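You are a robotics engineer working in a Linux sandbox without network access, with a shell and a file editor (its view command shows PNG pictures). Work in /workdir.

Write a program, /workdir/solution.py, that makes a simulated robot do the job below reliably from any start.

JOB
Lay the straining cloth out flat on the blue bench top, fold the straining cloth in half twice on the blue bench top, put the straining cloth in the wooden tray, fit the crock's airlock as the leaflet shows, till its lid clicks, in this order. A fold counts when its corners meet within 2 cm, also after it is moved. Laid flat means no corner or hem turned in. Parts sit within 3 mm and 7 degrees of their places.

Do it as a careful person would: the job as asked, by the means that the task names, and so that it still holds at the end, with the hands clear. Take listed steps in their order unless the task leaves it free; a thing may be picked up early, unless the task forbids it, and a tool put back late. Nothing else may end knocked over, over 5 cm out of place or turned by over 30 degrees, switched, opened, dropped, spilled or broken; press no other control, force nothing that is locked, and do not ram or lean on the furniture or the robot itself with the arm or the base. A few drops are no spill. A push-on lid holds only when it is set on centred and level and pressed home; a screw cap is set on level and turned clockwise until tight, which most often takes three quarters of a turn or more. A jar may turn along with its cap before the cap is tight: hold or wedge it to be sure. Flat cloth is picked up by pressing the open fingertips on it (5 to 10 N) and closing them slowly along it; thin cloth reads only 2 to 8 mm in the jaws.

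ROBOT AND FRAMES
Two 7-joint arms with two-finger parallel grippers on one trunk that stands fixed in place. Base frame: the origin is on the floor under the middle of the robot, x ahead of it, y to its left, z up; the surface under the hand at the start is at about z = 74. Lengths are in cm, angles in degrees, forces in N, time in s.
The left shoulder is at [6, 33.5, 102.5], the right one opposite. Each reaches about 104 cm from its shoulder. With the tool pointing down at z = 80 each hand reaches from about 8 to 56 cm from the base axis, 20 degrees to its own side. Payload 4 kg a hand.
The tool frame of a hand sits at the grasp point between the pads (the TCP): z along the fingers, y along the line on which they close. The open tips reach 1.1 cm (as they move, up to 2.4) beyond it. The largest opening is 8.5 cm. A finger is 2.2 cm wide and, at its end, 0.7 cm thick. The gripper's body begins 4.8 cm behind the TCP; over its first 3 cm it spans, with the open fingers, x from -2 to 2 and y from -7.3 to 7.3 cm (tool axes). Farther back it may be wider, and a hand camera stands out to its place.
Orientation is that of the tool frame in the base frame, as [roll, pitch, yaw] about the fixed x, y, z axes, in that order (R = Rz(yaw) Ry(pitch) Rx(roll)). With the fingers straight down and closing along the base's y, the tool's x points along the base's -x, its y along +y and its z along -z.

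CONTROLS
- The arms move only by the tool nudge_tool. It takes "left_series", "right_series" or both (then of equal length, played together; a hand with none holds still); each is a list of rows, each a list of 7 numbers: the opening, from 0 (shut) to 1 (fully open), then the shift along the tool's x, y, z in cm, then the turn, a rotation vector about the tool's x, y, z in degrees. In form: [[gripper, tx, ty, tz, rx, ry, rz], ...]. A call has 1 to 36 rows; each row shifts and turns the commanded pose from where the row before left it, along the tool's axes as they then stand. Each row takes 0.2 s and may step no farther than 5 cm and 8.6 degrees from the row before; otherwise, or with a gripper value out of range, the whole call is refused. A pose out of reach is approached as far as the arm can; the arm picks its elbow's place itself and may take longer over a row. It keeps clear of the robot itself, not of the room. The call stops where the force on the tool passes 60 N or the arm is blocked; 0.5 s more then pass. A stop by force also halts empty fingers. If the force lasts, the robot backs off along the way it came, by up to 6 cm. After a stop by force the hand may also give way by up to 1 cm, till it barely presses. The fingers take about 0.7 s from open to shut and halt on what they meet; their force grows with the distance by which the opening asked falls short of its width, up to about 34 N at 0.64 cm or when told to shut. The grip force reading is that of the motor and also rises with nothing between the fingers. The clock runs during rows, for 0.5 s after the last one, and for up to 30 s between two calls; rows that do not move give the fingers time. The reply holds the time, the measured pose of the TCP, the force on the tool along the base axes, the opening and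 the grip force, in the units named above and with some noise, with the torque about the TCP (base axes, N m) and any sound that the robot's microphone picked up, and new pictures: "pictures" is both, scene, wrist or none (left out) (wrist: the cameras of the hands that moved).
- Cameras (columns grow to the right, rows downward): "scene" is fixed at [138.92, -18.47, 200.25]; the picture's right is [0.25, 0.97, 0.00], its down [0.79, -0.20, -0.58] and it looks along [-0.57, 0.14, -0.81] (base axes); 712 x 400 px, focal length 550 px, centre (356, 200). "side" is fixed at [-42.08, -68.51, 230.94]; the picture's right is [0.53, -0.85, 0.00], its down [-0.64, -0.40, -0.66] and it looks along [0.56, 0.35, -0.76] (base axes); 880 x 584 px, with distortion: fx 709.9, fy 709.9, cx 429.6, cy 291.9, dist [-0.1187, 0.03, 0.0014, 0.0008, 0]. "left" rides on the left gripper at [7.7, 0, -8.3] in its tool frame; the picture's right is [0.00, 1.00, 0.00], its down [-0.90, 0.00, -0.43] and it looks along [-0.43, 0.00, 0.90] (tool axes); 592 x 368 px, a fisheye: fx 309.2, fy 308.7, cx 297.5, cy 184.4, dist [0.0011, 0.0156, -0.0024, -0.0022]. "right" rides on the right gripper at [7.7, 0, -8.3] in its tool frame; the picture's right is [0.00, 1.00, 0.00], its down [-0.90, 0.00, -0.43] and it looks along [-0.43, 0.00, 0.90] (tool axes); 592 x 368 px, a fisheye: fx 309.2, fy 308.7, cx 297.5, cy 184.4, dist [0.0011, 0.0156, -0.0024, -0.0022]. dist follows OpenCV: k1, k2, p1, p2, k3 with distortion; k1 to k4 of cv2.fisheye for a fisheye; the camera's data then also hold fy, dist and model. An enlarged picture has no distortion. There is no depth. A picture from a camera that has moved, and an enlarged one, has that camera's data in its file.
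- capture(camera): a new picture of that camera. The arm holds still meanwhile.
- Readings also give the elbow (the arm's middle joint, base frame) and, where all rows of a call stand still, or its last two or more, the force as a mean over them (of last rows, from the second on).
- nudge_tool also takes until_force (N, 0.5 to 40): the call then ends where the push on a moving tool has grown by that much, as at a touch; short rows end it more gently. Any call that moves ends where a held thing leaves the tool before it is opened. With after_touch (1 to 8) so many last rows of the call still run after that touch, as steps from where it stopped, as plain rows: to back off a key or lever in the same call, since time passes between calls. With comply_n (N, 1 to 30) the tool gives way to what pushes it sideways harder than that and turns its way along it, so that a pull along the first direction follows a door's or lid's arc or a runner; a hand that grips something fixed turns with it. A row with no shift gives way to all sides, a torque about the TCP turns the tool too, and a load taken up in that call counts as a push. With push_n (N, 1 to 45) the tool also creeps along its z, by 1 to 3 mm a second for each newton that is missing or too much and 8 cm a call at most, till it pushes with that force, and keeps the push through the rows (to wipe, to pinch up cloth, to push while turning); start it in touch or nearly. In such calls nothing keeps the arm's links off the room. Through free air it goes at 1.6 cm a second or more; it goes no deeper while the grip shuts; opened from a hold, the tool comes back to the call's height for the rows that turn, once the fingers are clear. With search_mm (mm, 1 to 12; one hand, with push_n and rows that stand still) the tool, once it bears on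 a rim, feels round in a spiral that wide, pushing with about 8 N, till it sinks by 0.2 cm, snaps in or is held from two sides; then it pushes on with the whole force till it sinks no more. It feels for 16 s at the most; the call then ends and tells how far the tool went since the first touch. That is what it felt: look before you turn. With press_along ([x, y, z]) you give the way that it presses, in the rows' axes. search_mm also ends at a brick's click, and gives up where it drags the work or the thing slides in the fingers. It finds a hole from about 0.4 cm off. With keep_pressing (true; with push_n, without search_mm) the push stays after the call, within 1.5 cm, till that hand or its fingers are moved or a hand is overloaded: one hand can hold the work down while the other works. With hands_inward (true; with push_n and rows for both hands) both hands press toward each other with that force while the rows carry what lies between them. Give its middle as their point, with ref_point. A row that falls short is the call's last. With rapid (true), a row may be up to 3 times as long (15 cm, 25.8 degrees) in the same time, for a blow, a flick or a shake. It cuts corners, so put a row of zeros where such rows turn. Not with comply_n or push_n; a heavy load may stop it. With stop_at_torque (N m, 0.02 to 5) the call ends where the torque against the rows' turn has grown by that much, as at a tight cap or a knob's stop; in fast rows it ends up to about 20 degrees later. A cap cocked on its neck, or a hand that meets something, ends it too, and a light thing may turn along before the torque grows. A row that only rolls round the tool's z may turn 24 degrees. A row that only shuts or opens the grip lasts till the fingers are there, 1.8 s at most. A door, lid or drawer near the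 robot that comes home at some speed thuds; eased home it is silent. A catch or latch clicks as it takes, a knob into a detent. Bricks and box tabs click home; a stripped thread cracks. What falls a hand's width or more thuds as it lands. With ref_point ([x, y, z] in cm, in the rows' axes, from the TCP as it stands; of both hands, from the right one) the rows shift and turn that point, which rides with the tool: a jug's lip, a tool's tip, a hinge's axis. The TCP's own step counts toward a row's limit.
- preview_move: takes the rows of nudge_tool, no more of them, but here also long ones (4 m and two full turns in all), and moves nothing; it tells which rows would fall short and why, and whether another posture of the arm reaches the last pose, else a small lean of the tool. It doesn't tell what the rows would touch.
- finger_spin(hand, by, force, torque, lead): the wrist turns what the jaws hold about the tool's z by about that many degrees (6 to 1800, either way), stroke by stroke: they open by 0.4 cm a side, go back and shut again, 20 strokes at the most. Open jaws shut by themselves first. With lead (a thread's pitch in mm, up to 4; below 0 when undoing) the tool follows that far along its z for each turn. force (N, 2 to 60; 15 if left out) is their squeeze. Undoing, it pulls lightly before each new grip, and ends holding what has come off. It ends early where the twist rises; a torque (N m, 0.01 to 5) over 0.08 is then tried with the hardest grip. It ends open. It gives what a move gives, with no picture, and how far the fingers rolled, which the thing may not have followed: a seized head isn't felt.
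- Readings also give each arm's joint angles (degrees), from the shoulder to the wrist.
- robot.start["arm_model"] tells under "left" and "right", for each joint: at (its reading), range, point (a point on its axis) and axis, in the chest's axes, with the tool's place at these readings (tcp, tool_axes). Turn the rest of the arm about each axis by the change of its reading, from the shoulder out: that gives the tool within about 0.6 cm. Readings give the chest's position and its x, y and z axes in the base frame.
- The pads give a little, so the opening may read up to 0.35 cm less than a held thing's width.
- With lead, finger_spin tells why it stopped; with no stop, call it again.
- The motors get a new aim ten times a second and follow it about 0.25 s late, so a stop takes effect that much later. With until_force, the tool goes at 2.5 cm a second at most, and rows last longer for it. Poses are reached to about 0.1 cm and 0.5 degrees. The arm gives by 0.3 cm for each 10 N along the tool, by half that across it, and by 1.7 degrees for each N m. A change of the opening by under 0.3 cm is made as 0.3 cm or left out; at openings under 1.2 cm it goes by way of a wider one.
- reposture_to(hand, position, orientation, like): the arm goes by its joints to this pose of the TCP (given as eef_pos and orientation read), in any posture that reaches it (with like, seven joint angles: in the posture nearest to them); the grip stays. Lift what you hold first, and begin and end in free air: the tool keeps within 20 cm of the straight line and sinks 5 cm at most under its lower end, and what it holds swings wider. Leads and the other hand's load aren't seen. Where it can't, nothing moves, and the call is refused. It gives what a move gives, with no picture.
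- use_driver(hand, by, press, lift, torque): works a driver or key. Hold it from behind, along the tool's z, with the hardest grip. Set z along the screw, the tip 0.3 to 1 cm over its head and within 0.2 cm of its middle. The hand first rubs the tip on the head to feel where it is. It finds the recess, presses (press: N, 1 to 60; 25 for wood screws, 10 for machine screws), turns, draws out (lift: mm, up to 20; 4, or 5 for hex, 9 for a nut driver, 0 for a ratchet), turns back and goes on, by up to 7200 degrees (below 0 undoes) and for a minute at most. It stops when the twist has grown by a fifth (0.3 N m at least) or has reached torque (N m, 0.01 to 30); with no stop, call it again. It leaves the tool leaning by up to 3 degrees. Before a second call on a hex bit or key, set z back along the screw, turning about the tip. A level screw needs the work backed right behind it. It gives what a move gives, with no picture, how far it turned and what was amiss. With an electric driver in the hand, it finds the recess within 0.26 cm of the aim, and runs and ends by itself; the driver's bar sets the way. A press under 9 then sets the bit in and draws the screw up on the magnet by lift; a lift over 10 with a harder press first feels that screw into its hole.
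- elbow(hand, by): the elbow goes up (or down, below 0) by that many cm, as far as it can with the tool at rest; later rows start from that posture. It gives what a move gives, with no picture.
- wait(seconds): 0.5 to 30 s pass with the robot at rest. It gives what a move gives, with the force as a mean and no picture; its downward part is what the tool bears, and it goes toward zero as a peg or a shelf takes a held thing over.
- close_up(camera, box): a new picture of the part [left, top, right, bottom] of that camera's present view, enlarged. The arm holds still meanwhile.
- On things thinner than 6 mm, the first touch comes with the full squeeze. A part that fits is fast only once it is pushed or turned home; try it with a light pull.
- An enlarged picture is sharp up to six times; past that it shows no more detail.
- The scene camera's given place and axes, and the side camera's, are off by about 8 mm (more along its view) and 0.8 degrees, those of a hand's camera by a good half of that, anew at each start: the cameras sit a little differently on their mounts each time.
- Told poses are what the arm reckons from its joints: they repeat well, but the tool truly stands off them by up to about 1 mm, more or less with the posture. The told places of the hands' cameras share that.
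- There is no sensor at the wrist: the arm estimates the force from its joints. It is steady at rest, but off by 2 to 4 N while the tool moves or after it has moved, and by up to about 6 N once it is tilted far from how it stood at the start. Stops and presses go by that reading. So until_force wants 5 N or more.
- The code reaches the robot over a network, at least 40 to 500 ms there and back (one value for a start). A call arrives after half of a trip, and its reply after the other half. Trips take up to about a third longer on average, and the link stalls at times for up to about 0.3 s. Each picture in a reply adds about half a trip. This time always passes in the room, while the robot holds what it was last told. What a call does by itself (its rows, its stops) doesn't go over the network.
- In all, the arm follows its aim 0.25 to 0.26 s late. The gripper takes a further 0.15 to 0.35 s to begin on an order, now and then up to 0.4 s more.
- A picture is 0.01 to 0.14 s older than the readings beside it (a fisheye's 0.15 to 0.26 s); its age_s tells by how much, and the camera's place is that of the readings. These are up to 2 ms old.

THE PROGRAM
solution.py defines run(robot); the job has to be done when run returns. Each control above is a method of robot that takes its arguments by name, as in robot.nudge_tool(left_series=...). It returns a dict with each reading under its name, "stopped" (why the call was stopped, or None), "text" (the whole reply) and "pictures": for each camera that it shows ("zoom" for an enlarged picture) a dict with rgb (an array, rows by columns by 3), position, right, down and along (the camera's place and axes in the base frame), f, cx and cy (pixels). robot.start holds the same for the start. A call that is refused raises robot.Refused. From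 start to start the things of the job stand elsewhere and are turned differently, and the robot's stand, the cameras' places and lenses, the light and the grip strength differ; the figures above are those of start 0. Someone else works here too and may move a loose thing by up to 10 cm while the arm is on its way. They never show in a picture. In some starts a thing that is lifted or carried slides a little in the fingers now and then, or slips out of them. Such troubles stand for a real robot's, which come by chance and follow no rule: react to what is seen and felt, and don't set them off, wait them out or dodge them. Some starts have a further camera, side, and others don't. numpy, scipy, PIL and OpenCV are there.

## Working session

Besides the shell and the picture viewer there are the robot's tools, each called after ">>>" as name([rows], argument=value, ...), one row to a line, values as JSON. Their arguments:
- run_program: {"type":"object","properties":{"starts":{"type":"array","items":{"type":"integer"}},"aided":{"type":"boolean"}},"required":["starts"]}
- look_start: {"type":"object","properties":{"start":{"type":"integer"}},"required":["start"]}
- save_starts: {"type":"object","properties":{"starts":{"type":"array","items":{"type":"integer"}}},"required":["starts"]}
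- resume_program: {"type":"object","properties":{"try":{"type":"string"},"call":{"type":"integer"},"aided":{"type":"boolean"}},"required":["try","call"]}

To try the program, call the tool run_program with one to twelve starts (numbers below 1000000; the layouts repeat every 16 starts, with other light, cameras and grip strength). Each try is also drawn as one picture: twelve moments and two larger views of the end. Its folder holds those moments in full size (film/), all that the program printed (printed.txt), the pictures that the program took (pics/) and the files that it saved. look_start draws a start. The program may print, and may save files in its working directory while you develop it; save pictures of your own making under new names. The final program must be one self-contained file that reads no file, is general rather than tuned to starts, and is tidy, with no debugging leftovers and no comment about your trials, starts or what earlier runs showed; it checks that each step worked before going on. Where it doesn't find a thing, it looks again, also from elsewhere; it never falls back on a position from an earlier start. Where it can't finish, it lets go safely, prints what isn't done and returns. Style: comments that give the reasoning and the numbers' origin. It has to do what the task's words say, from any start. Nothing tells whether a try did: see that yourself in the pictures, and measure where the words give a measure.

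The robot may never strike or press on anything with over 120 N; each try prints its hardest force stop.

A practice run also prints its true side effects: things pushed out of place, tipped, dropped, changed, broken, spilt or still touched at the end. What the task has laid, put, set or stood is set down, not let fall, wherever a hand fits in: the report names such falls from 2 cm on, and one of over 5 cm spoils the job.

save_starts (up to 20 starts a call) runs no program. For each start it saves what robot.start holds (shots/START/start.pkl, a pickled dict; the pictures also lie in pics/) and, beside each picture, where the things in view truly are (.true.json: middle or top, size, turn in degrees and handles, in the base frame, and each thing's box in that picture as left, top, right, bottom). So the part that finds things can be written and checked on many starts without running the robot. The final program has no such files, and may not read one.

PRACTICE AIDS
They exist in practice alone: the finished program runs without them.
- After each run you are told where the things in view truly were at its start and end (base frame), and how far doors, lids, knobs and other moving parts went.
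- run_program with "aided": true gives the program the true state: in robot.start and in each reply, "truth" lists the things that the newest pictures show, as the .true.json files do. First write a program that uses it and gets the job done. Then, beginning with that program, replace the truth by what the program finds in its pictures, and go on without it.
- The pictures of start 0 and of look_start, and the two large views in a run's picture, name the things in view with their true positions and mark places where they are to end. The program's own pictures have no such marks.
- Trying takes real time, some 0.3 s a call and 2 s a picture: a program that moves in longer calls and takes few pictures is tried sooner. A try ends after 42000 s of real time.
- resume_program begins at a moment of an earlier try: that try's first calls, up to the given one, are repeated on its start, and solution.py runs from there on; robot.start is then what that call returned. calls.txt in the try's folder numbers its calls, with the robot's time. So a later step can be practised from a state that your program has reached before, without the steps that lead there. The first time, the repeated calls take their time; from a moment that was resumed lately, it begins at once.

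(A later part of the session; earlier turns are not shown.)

```bash
cd /workdir; cat src/h_cloth.py src/j_run.py
```

```text
# -------------------------------------------------------------------------------------- handling the cloth

# A pinch from above crumples what it takes, so it serves only to open the heap. For the rest the cloth is slid
# over the bench's edge and taken by its faces, the fingers pointing along that edge.
PINCH = 5.0                             # opening that gathers enough cloth to hold
OVERHANG = 2.8                          # a finger's width and a margin; more than that droops
BEFORE_EDGE = FINGER_HALF + 0.35        # from the bench's edge to the middle of the fingers
BITE = 2.5                              # how far the fingertips reach in from the cloth's side
LOW_DIP, HIGH_DIP = 22, 58              # of the fingers: beside the bench, and with the hand's body over it
TOE = 7                                 # keeps the hand's body clear of the bench's edge
ROLLED = -162                           # the held edge turned over, as far as the last joint allows

Pinch = namedtuple('Pinch', 'cost xy way inward')


def face_approach(hand, xy):
    """From above to beside the cloth. Tipping over far from the body leads the wrist round its limits."""
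    x, y = xy
    s = SIDE[hand]
    return [tip_at(tip, sideways(hand, dip, 0, toe), 6.5) for tip, dip, toe in (
        ((58, y + 14 * s, 99), 60, 0), ((55, y + 4 * s, 96), 27, 0), ((max(46, x + 6), y + 4 * s, 93), LOW_DIP, 0),
        ((x - 1.3, y + 3 * s, TOP + 8), LOW_DIP, -4), ((x - 1.3, y + 3 * s, TOP + 3), LOW_DIP, 2),
        ((x - 1, y + 3 * s, TOP - 0.4), LOW_DIP, TOE))]


def face_closing(hand, xy):
    """In over the corner and shut. The hand gives way meanwhile, so the lower fingertip rises straight up."""
    R, dip = sideways(hand, LOW_DIP, 0, TOE), math.radians(LOW_DIP)
    gaps = [6.5, 5.2, 4.0, 2.9, 1.8, 0.9, 0]

    def place(gap):
        inward = gap / 2 * math.sin(dip) + (TIP - tip_length(gap)) * math.cos(dip)
        return np.r_[xy + inward * unit(R[:2, 2]), TOP + 0.2 - 0.09 * gap]

    # The fingers follow an order about a row later than the arm.
    return ([tip_at(place(6.5), R, 6.5, 4)] + [tip_at(place(was), R, gap) for was, gap in zip(gaps, gaps[1:] + [0])]
            + [Way(rows=2)])


def face_hold(hand, xy, height, dip, roll, toe=0):
    tip = np.r_[xy, TOP + height]
    return above(xy, height, within_reach(hand, tip, sideways(hand, dip, roll, toe), AHEAD))


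def face_release(hand, way):
    """Open with the lower finger staying where it is, and draw that finger out from under the cloth."""
    opened, out = way.p + way.R[:, 1] * np.sign(way.R[2, 1]), LEFT * SIDE[hand]
    ways = [Way(opened + out * aside + UP * up, way.R, 2.0, rows)
            for aside, up, rows in ((0, 0, 3), (0, 0, 2), (2.5, 0.9, 4), (3.2, 4, 1))]
    tip = ways[-1].p + TIP * way.R[:, 2] + 10 * UP
    return ways + [drawn_in(hand, tip_at(tip, within_reach(hand, tip, way.R), 2.0))]


def fold_ways(hand, start, end):
    """An arch a little inside the half circle, so the cloth is never taut; the hand rolls over with the edge."""
    arch = [(-0.96, 0.22), (-0.7, 0.56), (-0.35, 0.82), (0, 0.93), (0.35, 0.82), (0.7, 0.52), (0.92, 0.25), (1, 0.1)]
    ways = [face_hold(hand, start + (end - start) * (1 + along) / 2, height * distance(start, end) / 2,
                      np.interp(k, [0.4, 0.9], [LOW_DIP, HIGH_DIP]), max(ROLLED, -198 * k), TOE * (1 - 2 * k))
            for k, (along, height) in zip(np.arange(1, 9) / 8, arch)]
    return ways + [above(end, 0.5, ways[-1].R)]


# Drawing the cloth up over the bench's edge strokes it out. x from that edge and height of the grips: hanging
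# free, lowered in front of the bench, and drawn in until the tail lies 1.5 cm inside the edge.
HANG = [(-3.2, 39), (-3.2, 14)]
DRAW = [(3, 4.5), (20, 4), (37.7, 4), (38.7, 2.5), (38.7, 0.4)]


def pinch_choices(hand, cloth, target, closing, posts):
    """Ways to pinch as near to target as both fingers land on cloth, if possible along closing; best first."""
    spots, choices = target + grid(7, 0.35), []
    for azimuth in range(-90, 91, 15):
        wide, along = heading(azimuth), heading(azimuth + 90)
        feet = np.array([s * (PINCH / 2 + 0.6) * along + k * wide for s in (1, 0, -1) for k in (-0.7, 0.7)])
        off = distance(spots, target) + 20 * (1 - cloth.plan.at(cloth.mask, spots[:, None] + feet).min(1))
        xy = spots[off.argmin()]
        for lean in (-15, 0, 15, 25, 35, 45):
            way = touching(xy, 0, downward(azimuth, lean), PINCH)
            cost = (off.min() + 2.5 * abs(wide @ closing) + 0.02 * abs(lean - 10) + 0.004 * abs(azimuth)
                    + 3 * strain(hand, way) + 2 * max(0, 1.5 - clearance(way, posts)))
            choices.append(Pinch(cost, xy, way, along * np.sign(along @ (cloth.centre - xy))))
    return sorted(choices, key=lambda choice: choice.cost)[:30]


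class ClothWork:
    """Laying flat, folding and putting away, all done in one lane of the bench."""

    def __init__(self, site):
        self.site, self.arms, self.edge = site, site.arms, site.bench.edge
        self.lane = self.choose_lane()

    def choose_lane(self):
        """y of the lane: as far left, for the left arm's reach, as leaves that hand room by the small things."""
        middle, posts = (self.site.bench.left + self.site.bench.right) / 2, posts_of(self.site.things)

        def room(lane):
            start = np.array([self.edge - BEFORE_EDGE, lane + WIDTH / 2 - BITE + 1])
            draw = [face_hold('left', start + (x, 0), 0.4, HIGH_DIP, ROLLED, -TOE) for x in range(4, 41, 6)]
            ways = (face_approach('left', start) + fold_ways('left', start, start + (LENGTH - 3, 0)) + draw
                    + face_release('left', draw[-1]) + face_release('left', draw[-2]))
            return min(1.5, min(clearance(way, posts) for way in ways))

        return max(middle - np.arange(13, 21), key=room)

    def both(self, ways, hands=HANDS):
        return {hand: ways(hand) for hand in hands}

    def down(self, hands):
        return unit(np.mean([-self.arms.R[hand][2] for hand in hands], 0)).tolist()

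    def holders(self):
        return [hand for hand in HANDS if self.arms.opening[hand] == 0 and self.arms.gap(hand) > 0.05]

    def check_hold(self):
        if len(self.holders()) < 2:
            raise Trouble('a hand does not hold the cloth')

    def width(self):
        return distance(self.arms.tip('left'), self.arms.tip('right'))

    # ---- sliding

    def slide(self, spots, pivot, target, turn):
        """Press the cloth with shut fingers at two spots, and move it so that pivot goes to target."""
        arms = self.arms

        def pose(hand, k, height, dip):
            xy = pivot + (target - pivot) * k + spun(spots[hand] - pivot, turn * k)
            R = turned(UP, turn * (k - 0.5)) @ sideways(hand, dip)
            return touching(xy, height, within_reach(hand, np.r_[xy, TOP], R))

        dip = max((80, 70, 60), key=lambda dip: min(4, hands_apart(*(pose(hand, 1, 0, dip) for hand in HANDS))))
        arms.go(self.both(lambda hand: [arms.raised(hand, 95)] + [pose(hand, 0, z, dip) for z in (20, 3)]))
        arms.play(self.both(lambda hand: [pose(hand, 0, 0.8, dip)]), 1.1)
        steps = np.linspace(0, 1, int(abs(turn) / 5) + 2)[1:]
        stopped = arms.play(self.both(lambda hand: [Way(rows=6)] + [pose(hand, k, 0.8, dip) for k in steps] + [Way()]),
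                            1.5, push_n=4, press_along=self.down(HANDS))
        arms.play(self.both(lambda hand: [arms.shifted(hand, UP * z) for z in (1, 5)]))
        self.site.cloth_y += target[1] - pivot[1]
        peek('slid')  #DEV
        if stopped:
            raise Trouble('sliding the cloth was stopped')

    def quarter_turn(self, outline, target):
        """Turn the cloth so that its left side becomes the near one and its middle lies at target."""
        middle = outline.corners.mean(0)
        spots = self.both(lambda hand: middle + 11 * SIDE[hand] * heading(outline.angle + 90))
        self.slide(spots, middle, np.array(target), 90 - outline.angle)

    def slide_to_edge(self, outline):
        """Make the near side overhang, leading with the side that goes ahead. Returns where its corners go."""
        near = outline.corners[:2].mean(0)
        target = np.array([self.edge - OVERHANG, np.clip(near[1], self.lane - 2, self.lane + 1)])
        along = 6.5 if near[0] > target[0] - 0.5 else outline.size[0] - 6.5
        spots = {hand: corner + spun((along, -4.5 * SIDE[hand]), outline.angle)
                 for hand, corner in zip(HANDS, outline.corners)}
        self.slide(spots, near, target, -outline.angle)
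        return target + spun(outline.corners[:2] - near, -outline.angle)

    def at_edge(self, size):
        """The outline of the cloth once it is seen to overhang as it should."""
        for _ in range(4):
            outline = self.see(size)
            overhangs = self.edge - outline.corners[:2, 0]
            if 2.2 < overhangs.min() and overhangs.max() < 3.8 and abs(outline.corners[:2, 1].mean() - self.lane) < 4:
                return outline
            self.slide_to_edge(outline)
        raise Trouble("the cloth would not slide to the bench's edge")

    def see(self, size):
        """The outline of the cloth, which has to be a rectangle of this size."""
        cloth = self.site.see_cloth()
        outline = cloth.outline([size])
        note(cloth, outline)  #DEV
        if outline.spill > 2.5 or outline.gaps[2:].max() > 2.5:
            raise Trouble('the cloth has lost its shape')
        return outline

    # ---- taking hold and letting go

    def take_corners(self, corners):
        """Take the two overhanging corners by their faces. Returns where the fingertips are."""
        arms = self.arms
        tips = {hand: np.array([self.edge - BEFORE_EDGE, corner[1] - BITE * SIDE[hand]])
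                for hand, corner in zip(HANDS, corners)}
        arms.go(self.both(lambda hand: [arms.raised(hand, 98)] + face_approach(hand, tips[hand])), 4.5, 0.35)
        stopped = arms.play(self.both(lambda hand: face_closing(hand, tips[hand])), 1.5)
        if not stopped:
            arms.squeeze(HANDS)
        peek('faced')  #DEV
        if stopped or len(self.holders()) < 2:
            arms.play(self.both(lambda hand: [Way(gap=6.5)] + face_approach(hand, tips[hand])[::-1]), 3)
            raise Trouble('the fingers missed a corner')
        return tips

    def let_go_of_faces(self):
        arms = self.arms
        peek('down')  #DEV
        arms.play(self.both(lambda hand: face_release(hand, Way(arms.p[hand], arms.R[hand]))))
        self.site.cloth_y = (arms.tip('left')[1] + arms.tip('right')[1]) / 2
        arms.rest()

    def pinch(self, pinches):
        """Press with 7 N and shut slowly, the inner finger staying put, so that only the rim is drawn in."""
        arms = self.arms

        def pose(hand, height, attempt=0):
            return touching(pinches[hand].xy + 0.7 * attempt * pinches[hand].inward, height, pinches[hand].way.R, PINCH)

        def high(hand):
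            xy = pinches[hand].xy
            return above(xy, 22, within_reach(hand, np.r_[xy, TOP + 22], pinches[hand].way.R), PINCH)

        def stroke(hand):
            inward, fingers = np.r_[pinches[hand].inward, 0], arms.R[hand][:, 2]
            return [Way(rows=4)] + [
                arms.shifted(hand, inward * (PINCH - gap) / 2 - fingers * (tip_length(gap) - tip_length(PINCH)), gap)
                for gap in np.linspace(PINCH, 0, 9)[1:]] + [Way(rows=2)]

        empty = list(pinches)
        arms.go(self.both(lambda hand: [arms.raised(hand, 98), high(hand), pose(hand, 10)], empty))
        for attempt in range(3):
            arms.play(self.both(lambda hand: [pose(hand, 2.5, attempt)], empty), 3)
            arms.play(self.both(lambda hand: [pose(hand, 0.45, attempt)], empty), 1.1)
            arms.play(self.both(stroke, empty), push_n=7 + attempt, press_along=self.down(empty))
            arms.play(self.both(lambda hand: [arms.shifted(hand, 0.25 * UP)], empty))
            arms.squeeze(empty)
            empty = [hand for hand in empty if arms.gap(hand) < 0.18]       # two layers read 0.24 or more
            if not empty:
                return
            arms.play(self.both(lambda hand: [Way(gap=3), arms.shifted(hand, 2 * UP, PINCH)], empty))
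        self.let_go(pinches)
        raise Trouble('the pinch took no cloth')

    def let_go(self, hands):
        """Open outward, so that the inner finger doesn't push the cloth, and rise."""
        arms = self.arms
        arms.play(self.both(lambda hand: [arms.shifted(hand, 1.7 * SIDE[hand] * LEFT + z * UP, 3.4, rows)
                                          for z, rows in ((0, 3), (0, 1), (2, 2), (6, 1))], hands))

    def carried(self, hand, x, height, width):
        xy = np.array([self.edge + x, self.lane + SIDE[hand] * width / 2])
        return above(xy, height, within_reach(hand, np.r_[xy, TOP + height], sideways(hand, 80)))

    def lay_down(self):
        """Lift whatever is held clear, and lay it down along the lane. This also gives a heap a new shape."""
        arms, hands = self.arms, self.holders()
        idle = [hand for hand in HANDS if hand not in hands]
        if idle:
            arms.play(self.both(lambda hand: [Way(gap=3.4), arms.shifted(hand, 4 * SIDE[hand] * LEFT + 3 * UP)], idle))
            arms.rest(idle)
        if hands:
            width = min(self.width(), 24) if len(hands) == 2 else 8
            x = min(14, np.mean([arms.tip(hand)[0] for hand in hands]) - self.edge)
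            for stage in ([(x, 46)], [(14, 46), (22, 20), (32, 3)]):
                arms.play(self.both(lambda hand: [self.carried(hand, *place, width) for place in stage], hands), 3)
            self.let_go(hands)
            self.site.cloth_y = self.lane
            arms.rest()

    # ---- laying flat

    def pinch_pass(self, cloth, targets):
        """Pinch near two points of the rim, stretch the cloth between the hands and draw it over the edge."""
        arms, posts = self.arms, self.site.posts()
        lefts, rights = (pinch_choices(hand, cloth, *target, posts) for hand, target in zip(HANDS, targets))
        pair = min(((left, right) for left in lefts for right in rights),
                   key=lambda two: two[0].cost + two[1].cost + 2 * max(0, 4 - hands_apart(two[0].way, two[1].way)))
        if hands_apart(pair[0].way, pair[1].way) < 1.5:
            return self.reshuffle(cloth)
        self.pinch(dict(zip(HANDS, pair)))
        width, x = np.clip(self.width(), 13, 24), (pair[0].xy[0] + pair[1].xy[0]) / 2 - self.edge
        arms.go(self.both(lambda hand: [arms.shifted(hand, 5 * UP), self.carried(hand, x / 2 + 5, 24, width),
                                        self.carried(hand, 10, 39, width)]), 4, 0.8)
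        self.check_hold()
        apart = LEFT * (33 - width) / 2
        arms.play(self.both(lambda hand: [arms.shifted(hand, SIDE[hand] * apart)]), 0.5, until_force=6)
        width = self.width() - 0.8
        arms.squeeze(HANDS)
        self.check_hold()
        peek('taut')  #DEV
        for stage, step in ((HANG, 3.5), (DRAW, 2.5)):
            arms.go(self.both(lambda hand: [self.carried(hand, *place, width) for place in stage]), step, 1)
            self.check_hold()
        self.let_go(HANDS)
        self.site.cloth_y = self.lane

    def face_pass(self, outline):
        """Take the near corners by their faces and draw the cloth over the edge."""
        arms = self.arms
        tips = self.take_corners(self.slide_to_edge(outline))
        half = (tips['left'][1] - tips['right'][1]) / 2

        def pose(hand, x, height, dip, roll):
            y = np.interp(height, [22, 39], [self.lane, max(self.lane, -20)])   # high up, the right wrist needs that
            return face_hold(hand, np.array([self.edge + x, y + half * SIDE[hand]]), height, dip, roll, -TOE)

        for ways, step in ((lambda hand: [pose(hand, 0, 8, LOW_DIP, -40), pose(hand, 2, 22, 26, -90)], 2.5),
                           (lambda hand: [pose(hand, *place, 30, -90) for place in HANG], 3.5),
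                           (lambda hand: [pose(hand, *place, HIGH_DIP, ROLLED) for place in DRAW], 2.5)):
            arms.go(self.both(ways), step, 1)
            self.check_hold()
        self.let_go_of_faces()

    def reshuffle(self, cloth):
        """Lift the cloth by the point that sticks out most, which is likely to be a corner."""
        target = cloth.rim[distance(cloth.rim, cloth.centre).argmax()]
        best = self.both(lambda hand: pinch_choices(hand, cloth, target, unit(target - cloth.centre),
                                                    self.site.posts())[0])
        hand = min(HANDS, key=lambda hand: best[hand].cost)
        self.arms.rest()
        self.pinch({hand: best[hand]})
        self.arms.play({hand: [self.arms.shifted(hand, 5 * UP)]})
        self.lay_down()

    def open_further(self, cloth, outline, may_turn):
        """One move toward flat, by the two neighbouring corners that lie best. Returns True if it was a turn."""
        if outline is None:                             # too crumpled to show its shape, but stripes mark the hems
            ends = cloth.hem_ends()
            self.pinch_pass(cloth, [(end, across(run)) for end, run in ends]) if ends else self.reshuffle(cloth)
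            return False
        gaps = outline.gaps
        if gaps[:2].max() <= 2:
            self.face_pass(outline)
            return False
        sides = gaps + np.roll(gaps, -1) + (0, 2, 1, 2) + np.array([0, 99, 0, 99]) * (not may_turn)
        if sides.argmin() % 2:
            self.quarter_turn(outline, (self.edge + 22, self.lane - 3))
            return True
        corners = outline.corners[[0, 1] if sides.argmin() == 0 else [3, 2]]
        self.pinch_pass(cloth, [(cloth.rim[distance(cloth.rim, corner).argmin()], unit(corner - cloth.centre))
                                for corner in corners])
        return False

    def lay_flat(self):
        """Returns the outline once all four corners show and every side has its length."""
        best, stalls, turned_last = 0, 0, False
        for _ in range(14):
            cloth = self.site.see_cloth()
            outline = cloth.outline(WHOLE) if cloth.open >= 0.5 else None
            note(cloth, outline)  #DEV
            # Clean corners read within 0.5 cm of the rectangle's, turned ones 1.3 or more.
            if outline and outline.gaps.max() <= 0.8 and sides_of(outline).min() >= -1 and outline.spill < 2:
                return outline
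            stalls = 0 if cloth.open > min(best + 0.02, 0.9) else stalls + 1
            best = max(best, cloth.open)
            try:
                if stalls > 3:
                    best = 0
                    self.reshuffle(cloth)
                else:
                    turned_last = self.open_further(cloth, outline, not turned_last)
            except Trouble as trouble:
                print('Laying the cloth flat:', trouble)
                self.lay_down()
        raise Trouble('the cloth would not lie flat')

    # ---- folding and putting away

    def grip_at_edge(self, size):
        """Returns the outline and the fingertips' places, with the near corners in the hands."""
        for _ in range(3):
            outline = self.at_edge(size)
            try:
                return outline, self.take_corners(outline.corners[:2])
            except Trouble as trouble:
                print('Taking the corners:', trouble)
                self.arms.rest()
        raise Trouble('the corners could not be taken')

    def fold(self, size):
        """Fold the near side onto the far one. Returns the new outline."""
        outline, tips = self.grip_at_edge(size)
        ends = {}
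        for hand, near, far in zip(HANDS, outline.corners[:2], outline.corners[:1:-1]):
            along, aside = spun(tips[hand] - near, -outline.angle)
            ends[hand] = far + spun((0.2 - along, aside), outline.angle)    # the corner falls back 0.2 when let go
        for part, step in ((slice(4), 2.5), (slice(4, None), 2)):
            self.arms.go(self.both(lambda hand: fold_ways(hand, tips[hand], ends[hand])[part]), step, 0.5)
            self.check_hold()
        self.let_go_of_faces()
        folded = self.see((size[0] / 2, size[1]))
        # Corners that miss each other by d make the whole wider by d, or deeper by half of it.
        if (sides_of(folded) * (1, 2, 1, 2)).max() > 1.8 or folded.gaps[2:].max() > 1.8:
            raise Trouble('the corners of the fold do not meet')
        return folded

    def fold_twice(self, outline):
        self.slide_to_edge(outline)
        half = self.fold(outline.size)
        self.quarter_turn(half, (self.edge - OVERHANG + half.size[1] / 2, self.lane))
        return self.fold(half.size[::-1])

    def put_in_tray(self, packet):
        """Fetch the tray behind the packet, lift that by its fold and lay it in, far side first."""
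        site, arms = self.site, self.arms
        depth = packet.size[0]
        self.slide_to_edge(packet)
        site.move_tray((self.edge - OVERHANG + depth + 2 + TRAY_SIDE / 2, self.lane + 2), 0)
        outline, tips = self.grip_at_edge(packet.size)
        tray, half = site.tray, (tips['left'][1] - tips['right'][1]) / 2
        length = depth - (OVERHANG - BEFORE_EDGE)       # from the grips to the far side

        def over_tray(hand, x, height, dip, roll):
            xy = tray.centre + spun((x, half * SIDE[hand]), tray.angle)
            return face_hold(hand, xy, TRAY_FLOOR - TOP + height, dip, roll)

        first = depth / 2 + 0.9                         # the far side is dragged back by the 0.9 cm
        lay = [(first - (length + 0.9) * k, (length + 1) * (1 - k) + math.sin(math.pi * k) + 0.7 * k,
                np.interp(k, [0.2, 0.9], [30, 62]), -70 * (1 - k)) for k in np.linspace(0, 1, 6)]
        arms.go(self.both(lambda hand: [face_hold(hand, tips[hand] + (1, 0), 6, LOW_DIP, -30, TOE),
                                        face_hold(hand, tips[hand] + (6, 0), length + 6, 30, -70)]), 2, 1)
        self.check_hold()
        arms.go(self.both(lambda hand: [over_tray(hand, first, length + 6, 30, -70), Way(rows=3)]), 2, 1)
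        self.check_hold()
        peek('over')  #DEV
        arms.go(self.both(lambda hand: [over_tray(hand, *place) for place in lay]), 1.5, 1)
        self.let_go_of_faces()
        self.check_in_tray(site.see_tray(), packet.size)

    def check_in_tray(self, picture, size):
        tray = self.site.tray
        picture = self.site.eyes.enlarged('right', np.r_[tray.centre, TRAY_FLOOR], 16)
        plan = Plan(picture, tray.centre, 16, TRAY_FLOOR + 0.6)
        mask = cloth_mask(plan, abs(spun(plan.points - tray.centre, -tray.angle)).max(2) < TRAY_SIDE / 2)
        cloth = None if mask is None else Cloth(plan, mask, self.edge)
        outline = cloth and cloth.outline([size])
        note(cloth, outline)  #DEV
        if not outline or outline.spill > 2.5 or outline.gaps.max() > 2.5:
            raise Trouble('the cloth does not lie folded in the tray')


# -------------------------------------------------------------------------------------------------- the job

def put_cloth_away(site, to_do):
    """The tray stands where the cloth has to be spread, so it waits in the back corner and is then put back."""
    home, work = site.tray, ClothWork(site)
    corner = (site.bench.edge + 55, site.bench.right + 12.8)
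    print('lane', work.lane, 'bench', site.bench, site.tray, site.things)  #DEV
    try:
        for _ in range(3):
            try:
                site.move_tray(corner, 0, site.heap.rim)
                to_do.update(CLOTH_STEPS)
                flat = work.lay_flat()
                to_do.discard(CLOTH_STEPS[0])
                packet = work.fold_twice(flat)
                to_do.discard(CLOTH_STEPS[1])
                work.put_in_tray(packet)
                to_do.discard(CLOTH_STEPS[2])
                return
            except Trouble as trouble:
                print('Starting over with the cloth:', trouble)
                work.lay_down()
        raise Trouble('three goes at the cloth failed')
    finally:
        site.move_tray(home.centre, home.angle)


CLOTH_STEPS = ['lay the cloth flat', 'fold it twice', 'put it in the tray']
AIRLOCK_STEPS = {name: 'fit the ' + name for name in PARTS}


def run(robot):
    site, steps = Site(robot), CLOTH_STEPS + list(AIRLOCK_STEPS.values())
    to_do = set(steps)
    try:
        site.survey()
        put_cloth_away(site, to_do)
        site.arms.rest()
        airlock = Airlock(site)
        for name, step in AIRLOCK_STEPS.items():
            airlock.fit(name)
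            to_do.discard(step)
        print('Done.')
    except (Trouble, robot.Refused) as trouble:
        print('Stopped: %s. Not done: %s.' % (trouble, ', '.join(step for step in steps if step in to_do)))
    site.arms.play({hand: [site.arms.raised(hand, 104), Arms.REST[hand]] for hand in HANDS})
```

```bash
cd /workdir; cat src/d_find.py src/e_circle.py src/i_airlock.py
```

```text
# ------------------------------------------------------------------------------------------ finding things

# Sizes as measured in the pictures. The bench stands square to the robot, with walls behind and on the left and
# the leaflet on its last third.
BENCH_LENGTH, BENCH_DEPTH, LEAFLET = 125.6, 69.6, 43.0
TRAY_SIDE, TRAY_WALL, TRAY_FLOOR, TRAY_TOP = 26.5, 0.8, 74.4, 77.5
NECK_TOP = 89.2

Bench = namedtuple('Bench', 'edge right left')          # x of the near edge, y of the two ends
Tray = namedtuple('Tray', 'centre angle size')          # size along the angle and across it

# Radius and height of what shows from above, its hues and their least strength. The cup is white.
Look = namedtuple('Look', 'radius height hues strength')
LOOKS = {'crock': Look(5.5, 8.8, (16, 34), 0.35), 'ring': Look(2.75, 1.0, (-140, -50), 0.13),
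         'lid': Look(2.05, 2.2, (33, 60), 0.4), 'block': Look(3.4, 3.0, (8, 28), 0.3),
         'bung': Look(1.75, 2.8, (24, 42), 0.6), 'cup': Look(1.7, 4.5, None, 0.45),
         'float': Look(0.9, 3.4, (-25, 16), 0.2)}


def border(plan, axis, sign):
    """About where the blue top begins, coming along an axis from below (sign 1) or above (-1), if that shows."""
    blue = largest(plan.morph(plan.bench(), cv2.MORPH_OPEN, 0.6))
    blue, seen, places = (np.moveaxis(layer, axis, 0)[::sign] for layer in (blue, plan.seen, plan.points[..., axis]))
    first, lines = blue.argmax(0), np.arange(blue.shape[1])
    usable = (first > 3) & seen[np.maximum(first - 3, 0), lines]
    if usable.sum() < 10 * plan.density:
        return None
    return sign * np.percentile(sign * places[first, lines][usable], 15)    # things and glare only hide the border


def find_bench(pictures):
    plans = [Plan(picture, picture.position, np.array([32, 55]), density=4) for picture in pictures]
    edges, ends = ([place for place in (border(plan, *way) for plan in plans) if place is not None]
                   for way in ((0, 1), (1, -1)))
    if not edges or not ends:
        return None
    return Bench(np.median(edges), max(ends) - BENCH_LENGTH, max(ends))


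def edge_near(picture, x, lines, reach):
    """x of the bench's edge: the sharpest change of colour near x along the given lines of y. None if unclear."""
    plan = Plan(picture, (x, np.mean(lines)), np.array([reach + 0.3, np.ptp(lines) / 2 + 0.1]), density=20)
    change = np.linalg.norm(ndi.gaussian_filter(plan.rgb.astype(np.float32), (2, 4, 0), order=(1, 0, 0)), axis=2)
    columns = ((np.asarray(lines) - plan.origin[1]) * plan.density).astype(int)
    columns = columns[plan.seen[:, columns].all(0)]
    places = plan.points[change[:, columns].argmax(0), 0, 0]
    agreeing = abs(places[:, None] - places) < 0.15
    if len(places) < 8 or agreeing.sum(1).max() < 0.4 * len(places):
        return None
    return places[agreeing[agreeing.sum(1).argmax()]].mean()


def find_tray(picture, bench):
    """The tray, if the picture shows all four of its sides."""
    plan = Plan(picture, picture.position, 40, TRAY_TOP, 6)
    x, y = np.moveaxis(picture.on_level(np.dstack([plan.points, np.full(plan.seen.shape, TRAY_TOP)]), TOP), -1, 0)
    on_bench = (x > bench.edge + 0.7) & (x < bench.edge + BENCH_DEPTH - 0.7) & (y > bench.right + 0.7)
    wood = plan.coloured((5, 31), 0.3) & on_bench
    wood = largest(plan.morph(plan.morph(wood, cv2.MORPH_CLOSE, 0.2), cv2.MORPH_OPEN, 0.4))
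    if wood.sum() < 150 * plan.density ** 2:
        return None
    rim = plan.rim(wood)
    best = None
    for angle in np.arange(-45, 45, 0.5):
        # Each side is the line that most of the outline lies on, so cloth that touches the tray doesn't count.
        votes, sides = 0, []
        for places in spun(rim, -angle).T:
            bins = np.arange(places.min() - 1, places.max() + 1, 0.1)
            counts = ndi.gaussian_filter1d(np.histogram(places, bins)[0].astype(float), 2)
            spans = bins[None, :-1] - bins[:-1, None]
            pairs = np.sqrt(counts[:, None] * counts[None]) * (abs(spans - TRAY_SIDE - 0.7) < 2.2)
            votes += pairs.max()
            sides.append(bins[list(np.unravel_index(pairs.argmax(), pairs.shape))] + 0.05)
        if best is None or votes > best[0]:
            best = (votes, angle, np.array(sides))
    _, angle, sides = best
    # Of a wall that faces the camera, the outline shows the foot, which seems nearer to it than the rim.
    nadir, height = spun(picture.position[:2], -angle)[:, None], picture.position[2]
    facing = (sides - nadir) * (1, -1) > 0
    sides = np.where(facing, nadir + (sides - nadir) * (height - TOP) / (height - TRAY_TOP), sides)
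    size = sides[:, 1] - sides[:, 0]
    return Tray(spun(sides.mean(1), angle), angle, size) if abs(size - TRAY_SIDE).max() < 1.5 else None


def tray_posts(tray):
    offsets = [offset for offset in grid(1, 0.2) if abs(offset).max() > 0.9]
    return [(*(tray.centre + spun(offset * (tray.size / 2 - 0.8), tray.angle)), 1.2, TRAY_TOP) for offset in offsets]


def posts_of(things):
    """Upright cylinders (x, y, radius, top) round the things; the cup may be standing or lying."""
    shapes = {'crock': [(5.75, 85), (3.5, 87), (2.0, NECK_TOP)], 'cup': [(2.0, 81), (4.0, 77.4)],
              'block': [(4.4, 77)], 'float': [(0.9, 78)]}
    return [(*xy, radius, top) for name, xy in things.items()
            for radius, top in shapes.get(name, [(LOOKS[name].radius, TOP + LOOKS[name].height)])]


def coloured_like(plan, name):
    look = LOOKS[name]
    if look.hues is None:                               # warmer or lighter than the top round it, glare or not
        warmer, lighter = (layer - ndi.median_filter(layer[::4, ::4], 3 * plan.density).repeat(4, 0).repeat(4, 1)
                           [:len(layer), :layer.shape[1]] for layer in (plan.warm, plan.light))
        return ((warmer > 0.12) | (lighter > 0.2)) & (plan.strength < look.strength)
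    return plan.coloured(look.hues, look.strength)


def find_things(pictures, bench, known=(), skip=()):
    """Where the crock and the small things stand, as far as they show. known: posts of what isn't sought.

    Each is sought as a patch of its colour and size with blue top round it, at its own height so that the views
    agree; what has been found hides what lies behind it.
    """
    centre, half, density = (bench.edge + LEAFLET / 2 + 2, bench.left - 35), np.array([LEAFLET / 2 + 6, 37]), 5
    things, posts = {}, list(known)
    for name, look in LOOKS.items():
        if name in skip:
            continue
        plans = [Plan(picture, centre, half, TOP + look.height, density) for picture in pictures]
        shown = [plan.seen & ~plan.hidden_by(posts) for plan in plans]

        def share(masks, inner, outer):
            radii = np.hypot(*np.mgrid[-40:41, -40:41]) / density
            kernel = ((radii >= inner) & (radii <= outer)).astype(np.float32)
            part, whole = (cv2.filter2D(np.sum(layers, 0, dtype=np.float32), -1, kernel / kernel.sum())
                           for layers in ([mask & each for mask, each in zip(masks, shown)], shown))
            return part / (whole + 0.15)

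        own, blue = [coloured_like(plan, name) for plan in plans], [plan.bench() for plan in plans]
        hole = {'ring': 2.0, 'bung': 0.6}.get(name, 0)
        around = (look.radius + 1.2, look.radius + 2.4)
        score = share(own, hole, look.radius - 0.1) * (1 - share(own, *around)) * (0.3 + 0.7 * share(blue, *around))
        if hole:
            score *= 1 - share(own, 0, hole - 0.3) / 2
        x, y = np.moveaxis(plans[0].points, -1, 0)
        score *= (x > bench.edge) & (x < bench.edge + LEAFLET - 1) & (y < bench.left)
        if score.max() > 0.2:
            things[name] = plans[0].points[largest(score > 0.9 * score.max())].mean(0)
            posts.append((*things[name], look.radius + 0.8, posts_of({name: things[name]})[0][3]))
        print(name, round(float(score.max()), 2), end=' ')  #DEV
    return things


Circle = namedtuple('Circle', 'centre axis support')


def find_round(picture, guess, edges, reach, rise=0.0, tilt=0.0, axis=UP, squeezed=np.zeros(3)):
    """The top of a round thing within reach of guess, rise of its height and tilt degrees of the axis.

    edges are its circles, as radius and depth under the top; of a lower one, only the arc that faces the camera
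    shows. Their size in the picture gives their distance, so the height need not be known. Of rubber that is
    squeezed out of round, only what lies within 0.8 cm of its middle in that direction is used.
    """
    light = cv2.GaussianBlur(np.log(picture.rgb.astype(np.float32) + 20), (0, 0), picture.data['f'] / 900)
    ray = np.asarray(guess) - picture.position
    sides = np.array([unit(np.cross(axis, LEFT)), unit(np.cross(axis, np.cross(axis, LEFT)))])
    spokes, radii, depths = (np.array(column) for column in zip(*[
        (spoke, radius, depth) for radius, depth in edges for spoke in (heading(a) @ sides for a in range(0, 360, 6))
        if (depth < 0.5 or -ray @ spoke > radius + 0.5) and abs(spoke @ squeezed) * radius < 0.8]))

    def support(states, width):
        """A state is a shift in x and y, a rise along the line of sight and two slopes."""
        centres = guess + np.c_[states[:, :2], np.zeros(len(states))] + states[:, 2:3] * ray / ray[2]
        slopes = states[:, 3:] @ sides
        middles = centres[:, None] - depths[:, None] * (axis + slopes)[:, None]
        sloped = spokes - (slopes @ spokes.T)[..., None] * axis
        inner, outer = (cv2.remap(light, picture.project(middles + sloped * (radii[:, None] + offset)).astype('f'),
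                                  None, cv2.INTER_LINEAR, borderMode=cv2.BORDER_REPLICATE)
                        for offset in (-width, width))
        step = np.linalg.norm(outer - inner, axis=2)
        return centres, (step / (step + 0.15)).mean(1)

    shifts, levels, slope = grid(reach, 0.07), int(rise / 0.3), math.radians(tilt)
    states = np.array([(*shift, 0.3 * level, 0, 0) for level in range(-levels, levels + 1) for shift in shifts])
    state = states[np.concatenate([support(some, 0.06)[1] for some in np.array_split(states, 20)]).argmax()]
    if tilt:
        states = state + np.pad(grid(slope, 0.015), ((0, 0), (3, 0)))
        state = states[support(states, 0.06)[1].argmax()]
    limits = np.array([reach + 0.1, reach + 0.1, rise, slope, slope])
    steps = np.array(np.meshgrid(*[[0, -1, 1] if limit else [0] for limit in limits])).reshape(5, -1).T
    for size in 0.8 ** np.arange(14):
        states = np.clip(state + steps * size * (0.04, 0.04, 0.15, 0.02, 0.02), -limits, limits)
        centres, scores = support(states, 0.035)
        state = states[scores.argmax()]
    return Circle(centres[scores.argmax()], unit(axis + state[3:] @ sides), scores.max())


# ---------------------------------------------------------------------------------------------- the airlock

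# In the leaflet's order. Sizes as measured in the pictures: edges are the circles that show (radius, depth under
# the top), and grip is how far under the top the fingertips go. A part's foot meets its seat at the height entry.
# From there it is lowered by sink, has found the hole if it goes by engaged, and then has its top at home.
Part = namedtuple('Part', 'edges height grip seat entry sink engaged home push')
NECK = Part([(1.89, 0), (1.465, 0)], *[None] * 6, NECK_TOP, 0)
RING = Part([(2.8, 0), (2.1, 0), (2.8, 1.0)], 1.1, 1.0, NECK, NECK_TOP, 2.3, 1.6, 87.9, 0)
BUNG = Part([(1.8, 0), (0.51, 0.08), (1.8, 1.2)], 2.8, 1.25, NECK, NECK_TOP, 1.7, 0.6, 90.4, 15)
CUP = Part([(1.69, 0), (1.39, 0), (1.69, 4.2)], 6.4, 3.0, BUNG, 90.4, 2.3, 1.2, 94.6, 28)
FLOAT = Part([(0.945, 0), (0.945, 4.0)], 4.0, 1.2, CUP, 95.2, 2.9, 2.0, 95.6, 0)
LID = Part([(2.09, 0), (2.09, 2.2)], 2.2, 1.8, CUP, 94.6, 0.75, 0.2, 96.2, 40)
PARTS = {'ring': RING, 'bung': BUNG, 'cup': CUP, 'float': FLOAT, 'lid': LID}

SURE = 0.55                             # support of circles that are really there is 0.6 to 0.95
AZIMUTHS = range(-105, 106, 15)         # what the last joint allows all over the bench

# A part in the left hand: the middle of its top and its axis in the tool frame, and the tool's axes for fitting it.
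Hold = namedtuple('Hold', 'top axis R')


def width_of(part):
    return 2 * part.edges[0][0]


def gripping(part, top, R):
    """The waypoint that has an upright part in the middle of the pads, 1.3 cm behind their tips."""
    way = above(top[:2] + 1.3 * R[:2, 2], top[2] - part.grip - TOP, R, width_of(part))
    return way._replace(gap=width_of(part) + 1.6)


def lying_cup(plan):
    """The middle of a lying cup's rim and the way from its stem to there, by matching its shadow picture."""
    white = (coloured_like(plan, 'cup') & ~coloured_like(plan, 'float')).astype(np.float32) * 2 - 1
    size = 7 * plan.density
    offsets, best = np.stack(np.mgrid[-size:size + 1, -size:size + 1], -1) / plan.density, None
    for angle in range(0, 360, 4):
        along, aside = np.moveaxis(spun(offsets, -angle), -1, 0)
        shape = (along < 0) & (along > -CUP.height) & (abs(aside) < np.where(along > -4.2, 1.7, 0.55))
        score = cv2.filter2D(white, -1, (shape / shape.sum()).astype(np.float32), borderType=cv2.BORDER_CONSTANT)
        if best is None or score.max() > best[0]:
            best = (score.max(), plan.points.reshape(-1, 2)[score.argmax()], heading(angle))
    return best[1:] if best[0] > 0.5 else None


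class Airlock:
    """The left hand fits the parts one by one, looking at part and seat in the same picture pose."""

    def __init__(self, site):
        self.site, self.arms, self.eyes = site, site.arms, site.eyes
        self.fitted, self.taken_from = [], None

    def go(self, ways, step=4.8, within=0.6):
        self.arms.go({'left': ways}, step, within)

    def play(self, ways, step=4.8, **options):
        return self.arms.play({'left': ways}, step, **options)

    def over(self, way, z):
        """The waypoint straight over this one, leaning if the arm needs it."""
        tip = np.r_[(way.p + TIP * way.R[:, 2])[:2], z]
        return tip_at(tip, within_reach('left', tip, way.R), way.gap)

    def locate(self, guess, edges, reach, rise=0.0, **how):
        """A round top near guess. Its height is taken as guessed, unless its size in the picture says otherwise."""
        picture = self.eyes.enlarged('left', guess, edges[0][0] + reach + 0.6 * (edges[-1][1] + rise) + 0.5)
        circle = find_round(picture, guess, edges, reach, **how)
        if rise:
            free = find_round(picture, guess, edges, reach, rise, **how)
            if abs(free.centre[2] - guess[2]) > 0.3 and free.support > circle.support + 0.05:
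                circle = free
        note_round(guess, circle, free if rise else None)  #DEV
        return circle

    def awkwardness(self, way, name):
        """Rises where the arm is strained or the hand comes within 1.5 cm of a thing, the wall or the leaflet."""
        bench, things = self.site.bench, self.site.things
        posts = posts_of({other: xy for other, xy in things.items() if other != name})
        centres, radii = hand_balls(way)
        x, y, z = centres.T
        room = (np.minimum(bench.left - 0.8 - y, bench.edge + LEAFLET - x + (z - TOP) / 2) - radii).min()
        if way.p[2] < NECK_TOP:
            room = min(room, clearance(way, posts + [(*things['crock'], 2.1, LID.home)]))
        return 3 * strain('left', way) + 2 * max(0, 1.5 - room)

    def fitting_axes(self, name, lean):
        """Cost and tool axes of the best way to come at the crock with the fingers leaning so."""
        part = PARTS[name]
        top = np.r_[self.site.things['crock'], part.entry + part.height + 2]
        return min(((self.awkwardness(gripping(part, top, downward(azimuth, lean)), name) + 0.004 * abs(azimuth),
                     downward(azimuth, lean)) for azimuth in AZIMUTHS), key=lambda option: option[0])

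    def reach_standing(self, name):
        """Come over a standing part and look. Returns the grip's waypoint and the hold, if it stands there."""
        part, options = PARTS[name], []
        top = np.r_[self.site.things[name], TOP + part.height]
        for lean in range(0, 41, 5):
            cost, fitting = self.fitting_axes(name, lean)
            for azimuth in AZIMUTHS:
                way = gripping(part, top, downward(azimuth, lean))
                options.append((cost + self.awkwardness(way, name) + 3 * strain('left', way._replace(p=way.p + 9 * UP))
                                + 0.03 * abs(lean - 10) + 0.003 * angle_between(way.R, fitting), way, fitting))
        _, way, fitting = min(options, key=lambda option: option[0])
        self.go([self.arms.raised('left', 102), self.over(way, 99), way._replace(p=way.p + 9 * UP), Way()])
        circle = self.locate(top, part.edges, 1.6)
        if circle.support < SURE:
            return None
        way = gripping(part, circle.centre, way.R)
        return way, Hold(way.R.T @ (circle.centre - way.p), way.R.T @ UP, fitting)

    def reach_lying_cup(self):
        """As above for a cup on its side. Fingers that lean toward its stem can stand it up over the crock."""
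        xy, level = self.site.things['cup'], TOP + width_of(CUP) / 2
        self.eyes.aim({'left': self.eyes.viewpoint('left', np.r_[xy - (2, 0), 104])})
        found = lying_cup(Plan(self.eyes.enlarged('left', np.r_[xy, level], 8), xy, 8, level))
        if found is None:
            return None
        top, axis, options = np.r_[found[0], level], np.r_[found[1], 0], []
        for lean in range(20, 51, 5):
            cost, fitting = self.fitting_axes('cup', 90 - lean)
            R = downward(angle_of(axis), -lean)
            way = Way(top - 1.8 * axis - 0.1 * UP - 1.6 * R[:, 2], R, width_of(CUP) + 1.6)
            options.append((cost + self.awkwardness(way, 'cup') + 0.02 * abs(lean - 40), way, fitting))
        _, way, fitting = min(options, key=lambda option: option[0])
        self.go([self.over(way, 96), way._replace(p=way.p + 9 * UP)])
        return way, Hold(way.R.T @ (top - way.p), way.R.T @ axis, fitting)

    def holds(self, part):
        """The pads and the rubber give, so a grip reads up to 0.45 cm under the part's width."""
        return -0.6 < self.arms.gap('left') - width_of(part) < 0.3 and self.arms.opening['left'] < width_of(part)

    def pick(self, name):
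        part = PARTS[name]
        found = name in self.site.things and (self.reach_standing(name) or name == 'cup' and self.reach_lying_cup())
        if not found:
            raise Trouble('the %s is not where it was seen' % name)
        way, hold = found
        self.go([way._replace(p=way.p + (part.grip + 1) * UP)], 2.5, 0.3)
        if not self.play([way], 0.5, until_force=12):
            self.play([Way(gap=width_of(part) + 0.5), Way(gap=width_of(part) - 0.8), Way(rows=2)])
        if not self.holds(part):
            raise Trouble('the fingers missed the %s' % name)
        self.taken_from = way
        shift = way.R.T @ (way.p - self.arms.pose('left').p)
        return hold._replace(top=(hold.top + shift) * (1, 0, 1))    # the jaws centre it

    def looking(self, part, hold):
        """The pose with the part 2.5 cm higher than its seat and so far back that it doesn't hide it."""
        camera, top = hold.R @ CAMERA, hold.R @ hold.top
        ahead = unit(np.cross(UP, hold.R[:, 1]))
        rim = top + ahead * width_of(part) / 2 - camera
        shadow = (rim * (1 + (part.height + 2.5) / -rim[2]) + camera - top) @ ahead
        back = max(5, shadow + 2.5)
        return Way(np.r_[self.site.things['crock'], part.entry + part.height + 2.5] - ahead * back - top, hold.R)

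    def sight(self, name, hold):
        """Returns the hold as the camera sees it, and the middle of the seat."""
        part = PARTS[name]
        for _ in range(2):
            self.go([self.looking(part, hold), Way()], 3.5, 0.4)
            if not self.holds(part):
                raise Trouble('the %s slipped out' % name)
            p, R = self.arms.pose('left')[:2]
            held = self.locate(p + R @ hold.top, part.edges, 0.8, 1.2, axis=R @ hold.axis, tilt=9 * (part is CUP),
                               squeezed=R[:, 1] * (part is BUNG))
            if held.support > SURE - 0.1:
                tilted = held.axis @ R @ hold.axis < math.cos(math.radians(1.5))    # less is the picture's noise
                hold = hold._replace(top=R.T @ (held.centre - p), axis=R.T @ held.axis if tilted else hold.axis)
            seat = self.locate(np.r_[self.site.things['crock'], part.seat.home], part.seat.edges, 1.5)
            if seat.support > SURE:
                self.site.things['crock'] = seat.centre[:2]
                return hold, seat.centre[:2]
            self.site.see_things(self.fitted + [name], None)
        raise Trouble('the seat of the %s is not to be seen' % name)

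    def insert(self, name, hold):
        """Lower the part until it touches. If that is on the rim, look again and try a little to the side."""
        part, arms = PARTS[name], self.arms
        for aside in ((0, 0), (0, 0), (0.15, 0), (-0.15, 0), (0, 0.15), (0, -0.15)):
            hold, seat = self.sight(name, hold)
            R = Rot.align_vectors([UP], [hold.R @ hold.axis])[0].as_matrix() @ hold.R
            foot = hold.top - part.height * hold.axis

            def foot_now():
                p, axes = arms.pose('left')[:2]
                return p + axes @ foot

            self.go([Way(np.r_[seat, part.entry + z] - R @ foot, R) for z in (2.5, 0.7)] + [Way()], 2, 0.3)
            error = np.r_[seat + aside, part.entry + 0.7] - foot_now()      # the arm's own, about 1 mm
            self.play([arms.shifted('left', error - UP * z) for z in (0, 0.7 + part.sink)], 0.25, until_force=6)
            print('sunk', name, np.round(part.entry - foot_now()[2], 2), np.round(error, 2))  #DEV
            if not self.holds(part):
                raise Trouble('the %s slipped out' % name)
            if part.entry - foot_now()[2] > part.engaged:
                return hold
            self.play([Way(np.r_[arms.p['left'][:2], self.looking(part, hold).p[2]])], 1.5)
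        raise Trouble('the %s does not go in' % name)

    def push(self, force):
        """Push straight down and ease off. Returns whether something clicked."""
        self.play([Way(rows=10)], push_n=force, press_along=(-self.arms.R['left'][2]).tolist())
        heard = any(sound in self.arms.last['text'] for sound in ('snap', 'click'))
        self.play([Way(self.arms.pose('left').p)])
        return heard

    def seat_home(self, name, hold):
        """Push the part home, let go and look. What still stands proud is pressed with the fingertips."""
        part, arms = PARTS[name], self.arms
        clicked = part.push and self.push(part.push)
        self.taken_from = None
        self.play([Way(gap=width_of(part) + 1.3), Way(), arms.shifted('left', 2 * UP - 2 * arms.R['left'][:, 2])], 1.5)
        for attempt in range(3):
            look = self.looking(part, hold)
            self.go([arms.raised('left', look.p[2]), look._replace(gap=width_of(part) + 2), Way()], 3)
            xy = self.site.things['crock']
            top = self.locate(np.r_[xy, part.home], [edge for edge in part.edges if edge[1] < 3], 0.8, 1.5)
            if top.support < SURE:
                raise Trouble('the %s is not on the crock' % name)
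            if top.centre[2] < part.home + 0.3 and (clicked or attempt or part is not LID):
                return
            if part.push:
                R = within_reach('left', top.centre, downward(angle_of(np.cross(UP, hold.R[:, 1])), 10))
                self.go([Way(gap=0)] + [touching(xy, top.centre[2] - TOP + z, R) for z in (5, 1.2)], 3, 0.3)
                clicked = self.push(40)
                self.play([arms.shifted('left', 4 * UP)])
        raise Trouble('the %s is not home' % name)

    def put_back(self, part):
        """Set a part that is still in the hand down where it was, and open."""
        arms, way = self.arms, self.taken_from
        if way and self.holds(part):
            self.play([arms.raised('left', 106), self.over(way, 102)._replace(gap=None), Way(way.p + 2 * UP, way.R)], 3)
            self.play([Way(way.p)], 0.5, until_force=8)
        self.taken_from = None
        self.play([Way(gap=width_of(part) + 1.6), Way(), arms.shifted('left', 5 * UP)], 2)

    def fit(self, name):
        part, arms = PARTS[name], self.arms
        for attempt in range(4):
            try:
                if attempt or not self.fitted:
                    self.site.see_things(self.fitted)
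                hold = self.pick(name)
                look, here = self.looking(part, hold), Way(arms.p['left'], arms.R['left'])
                self.go([arms.shifted('left', 3 * UP), self.over(here, look.p[2] - 1),
                         look._replace(p=look.p + 1.5 * UP)], 3.5)
                self.seat_home(name, self.insert(name, hold))
                self.fitted.append(name)
                self.site.things.pop(name, None)
                return
            except Trouble as trouble:
                print('Fitting the airlock:', trouble)
                self.put_back(part)
        raise Trouble('the %s could not be fitted' % name)
```

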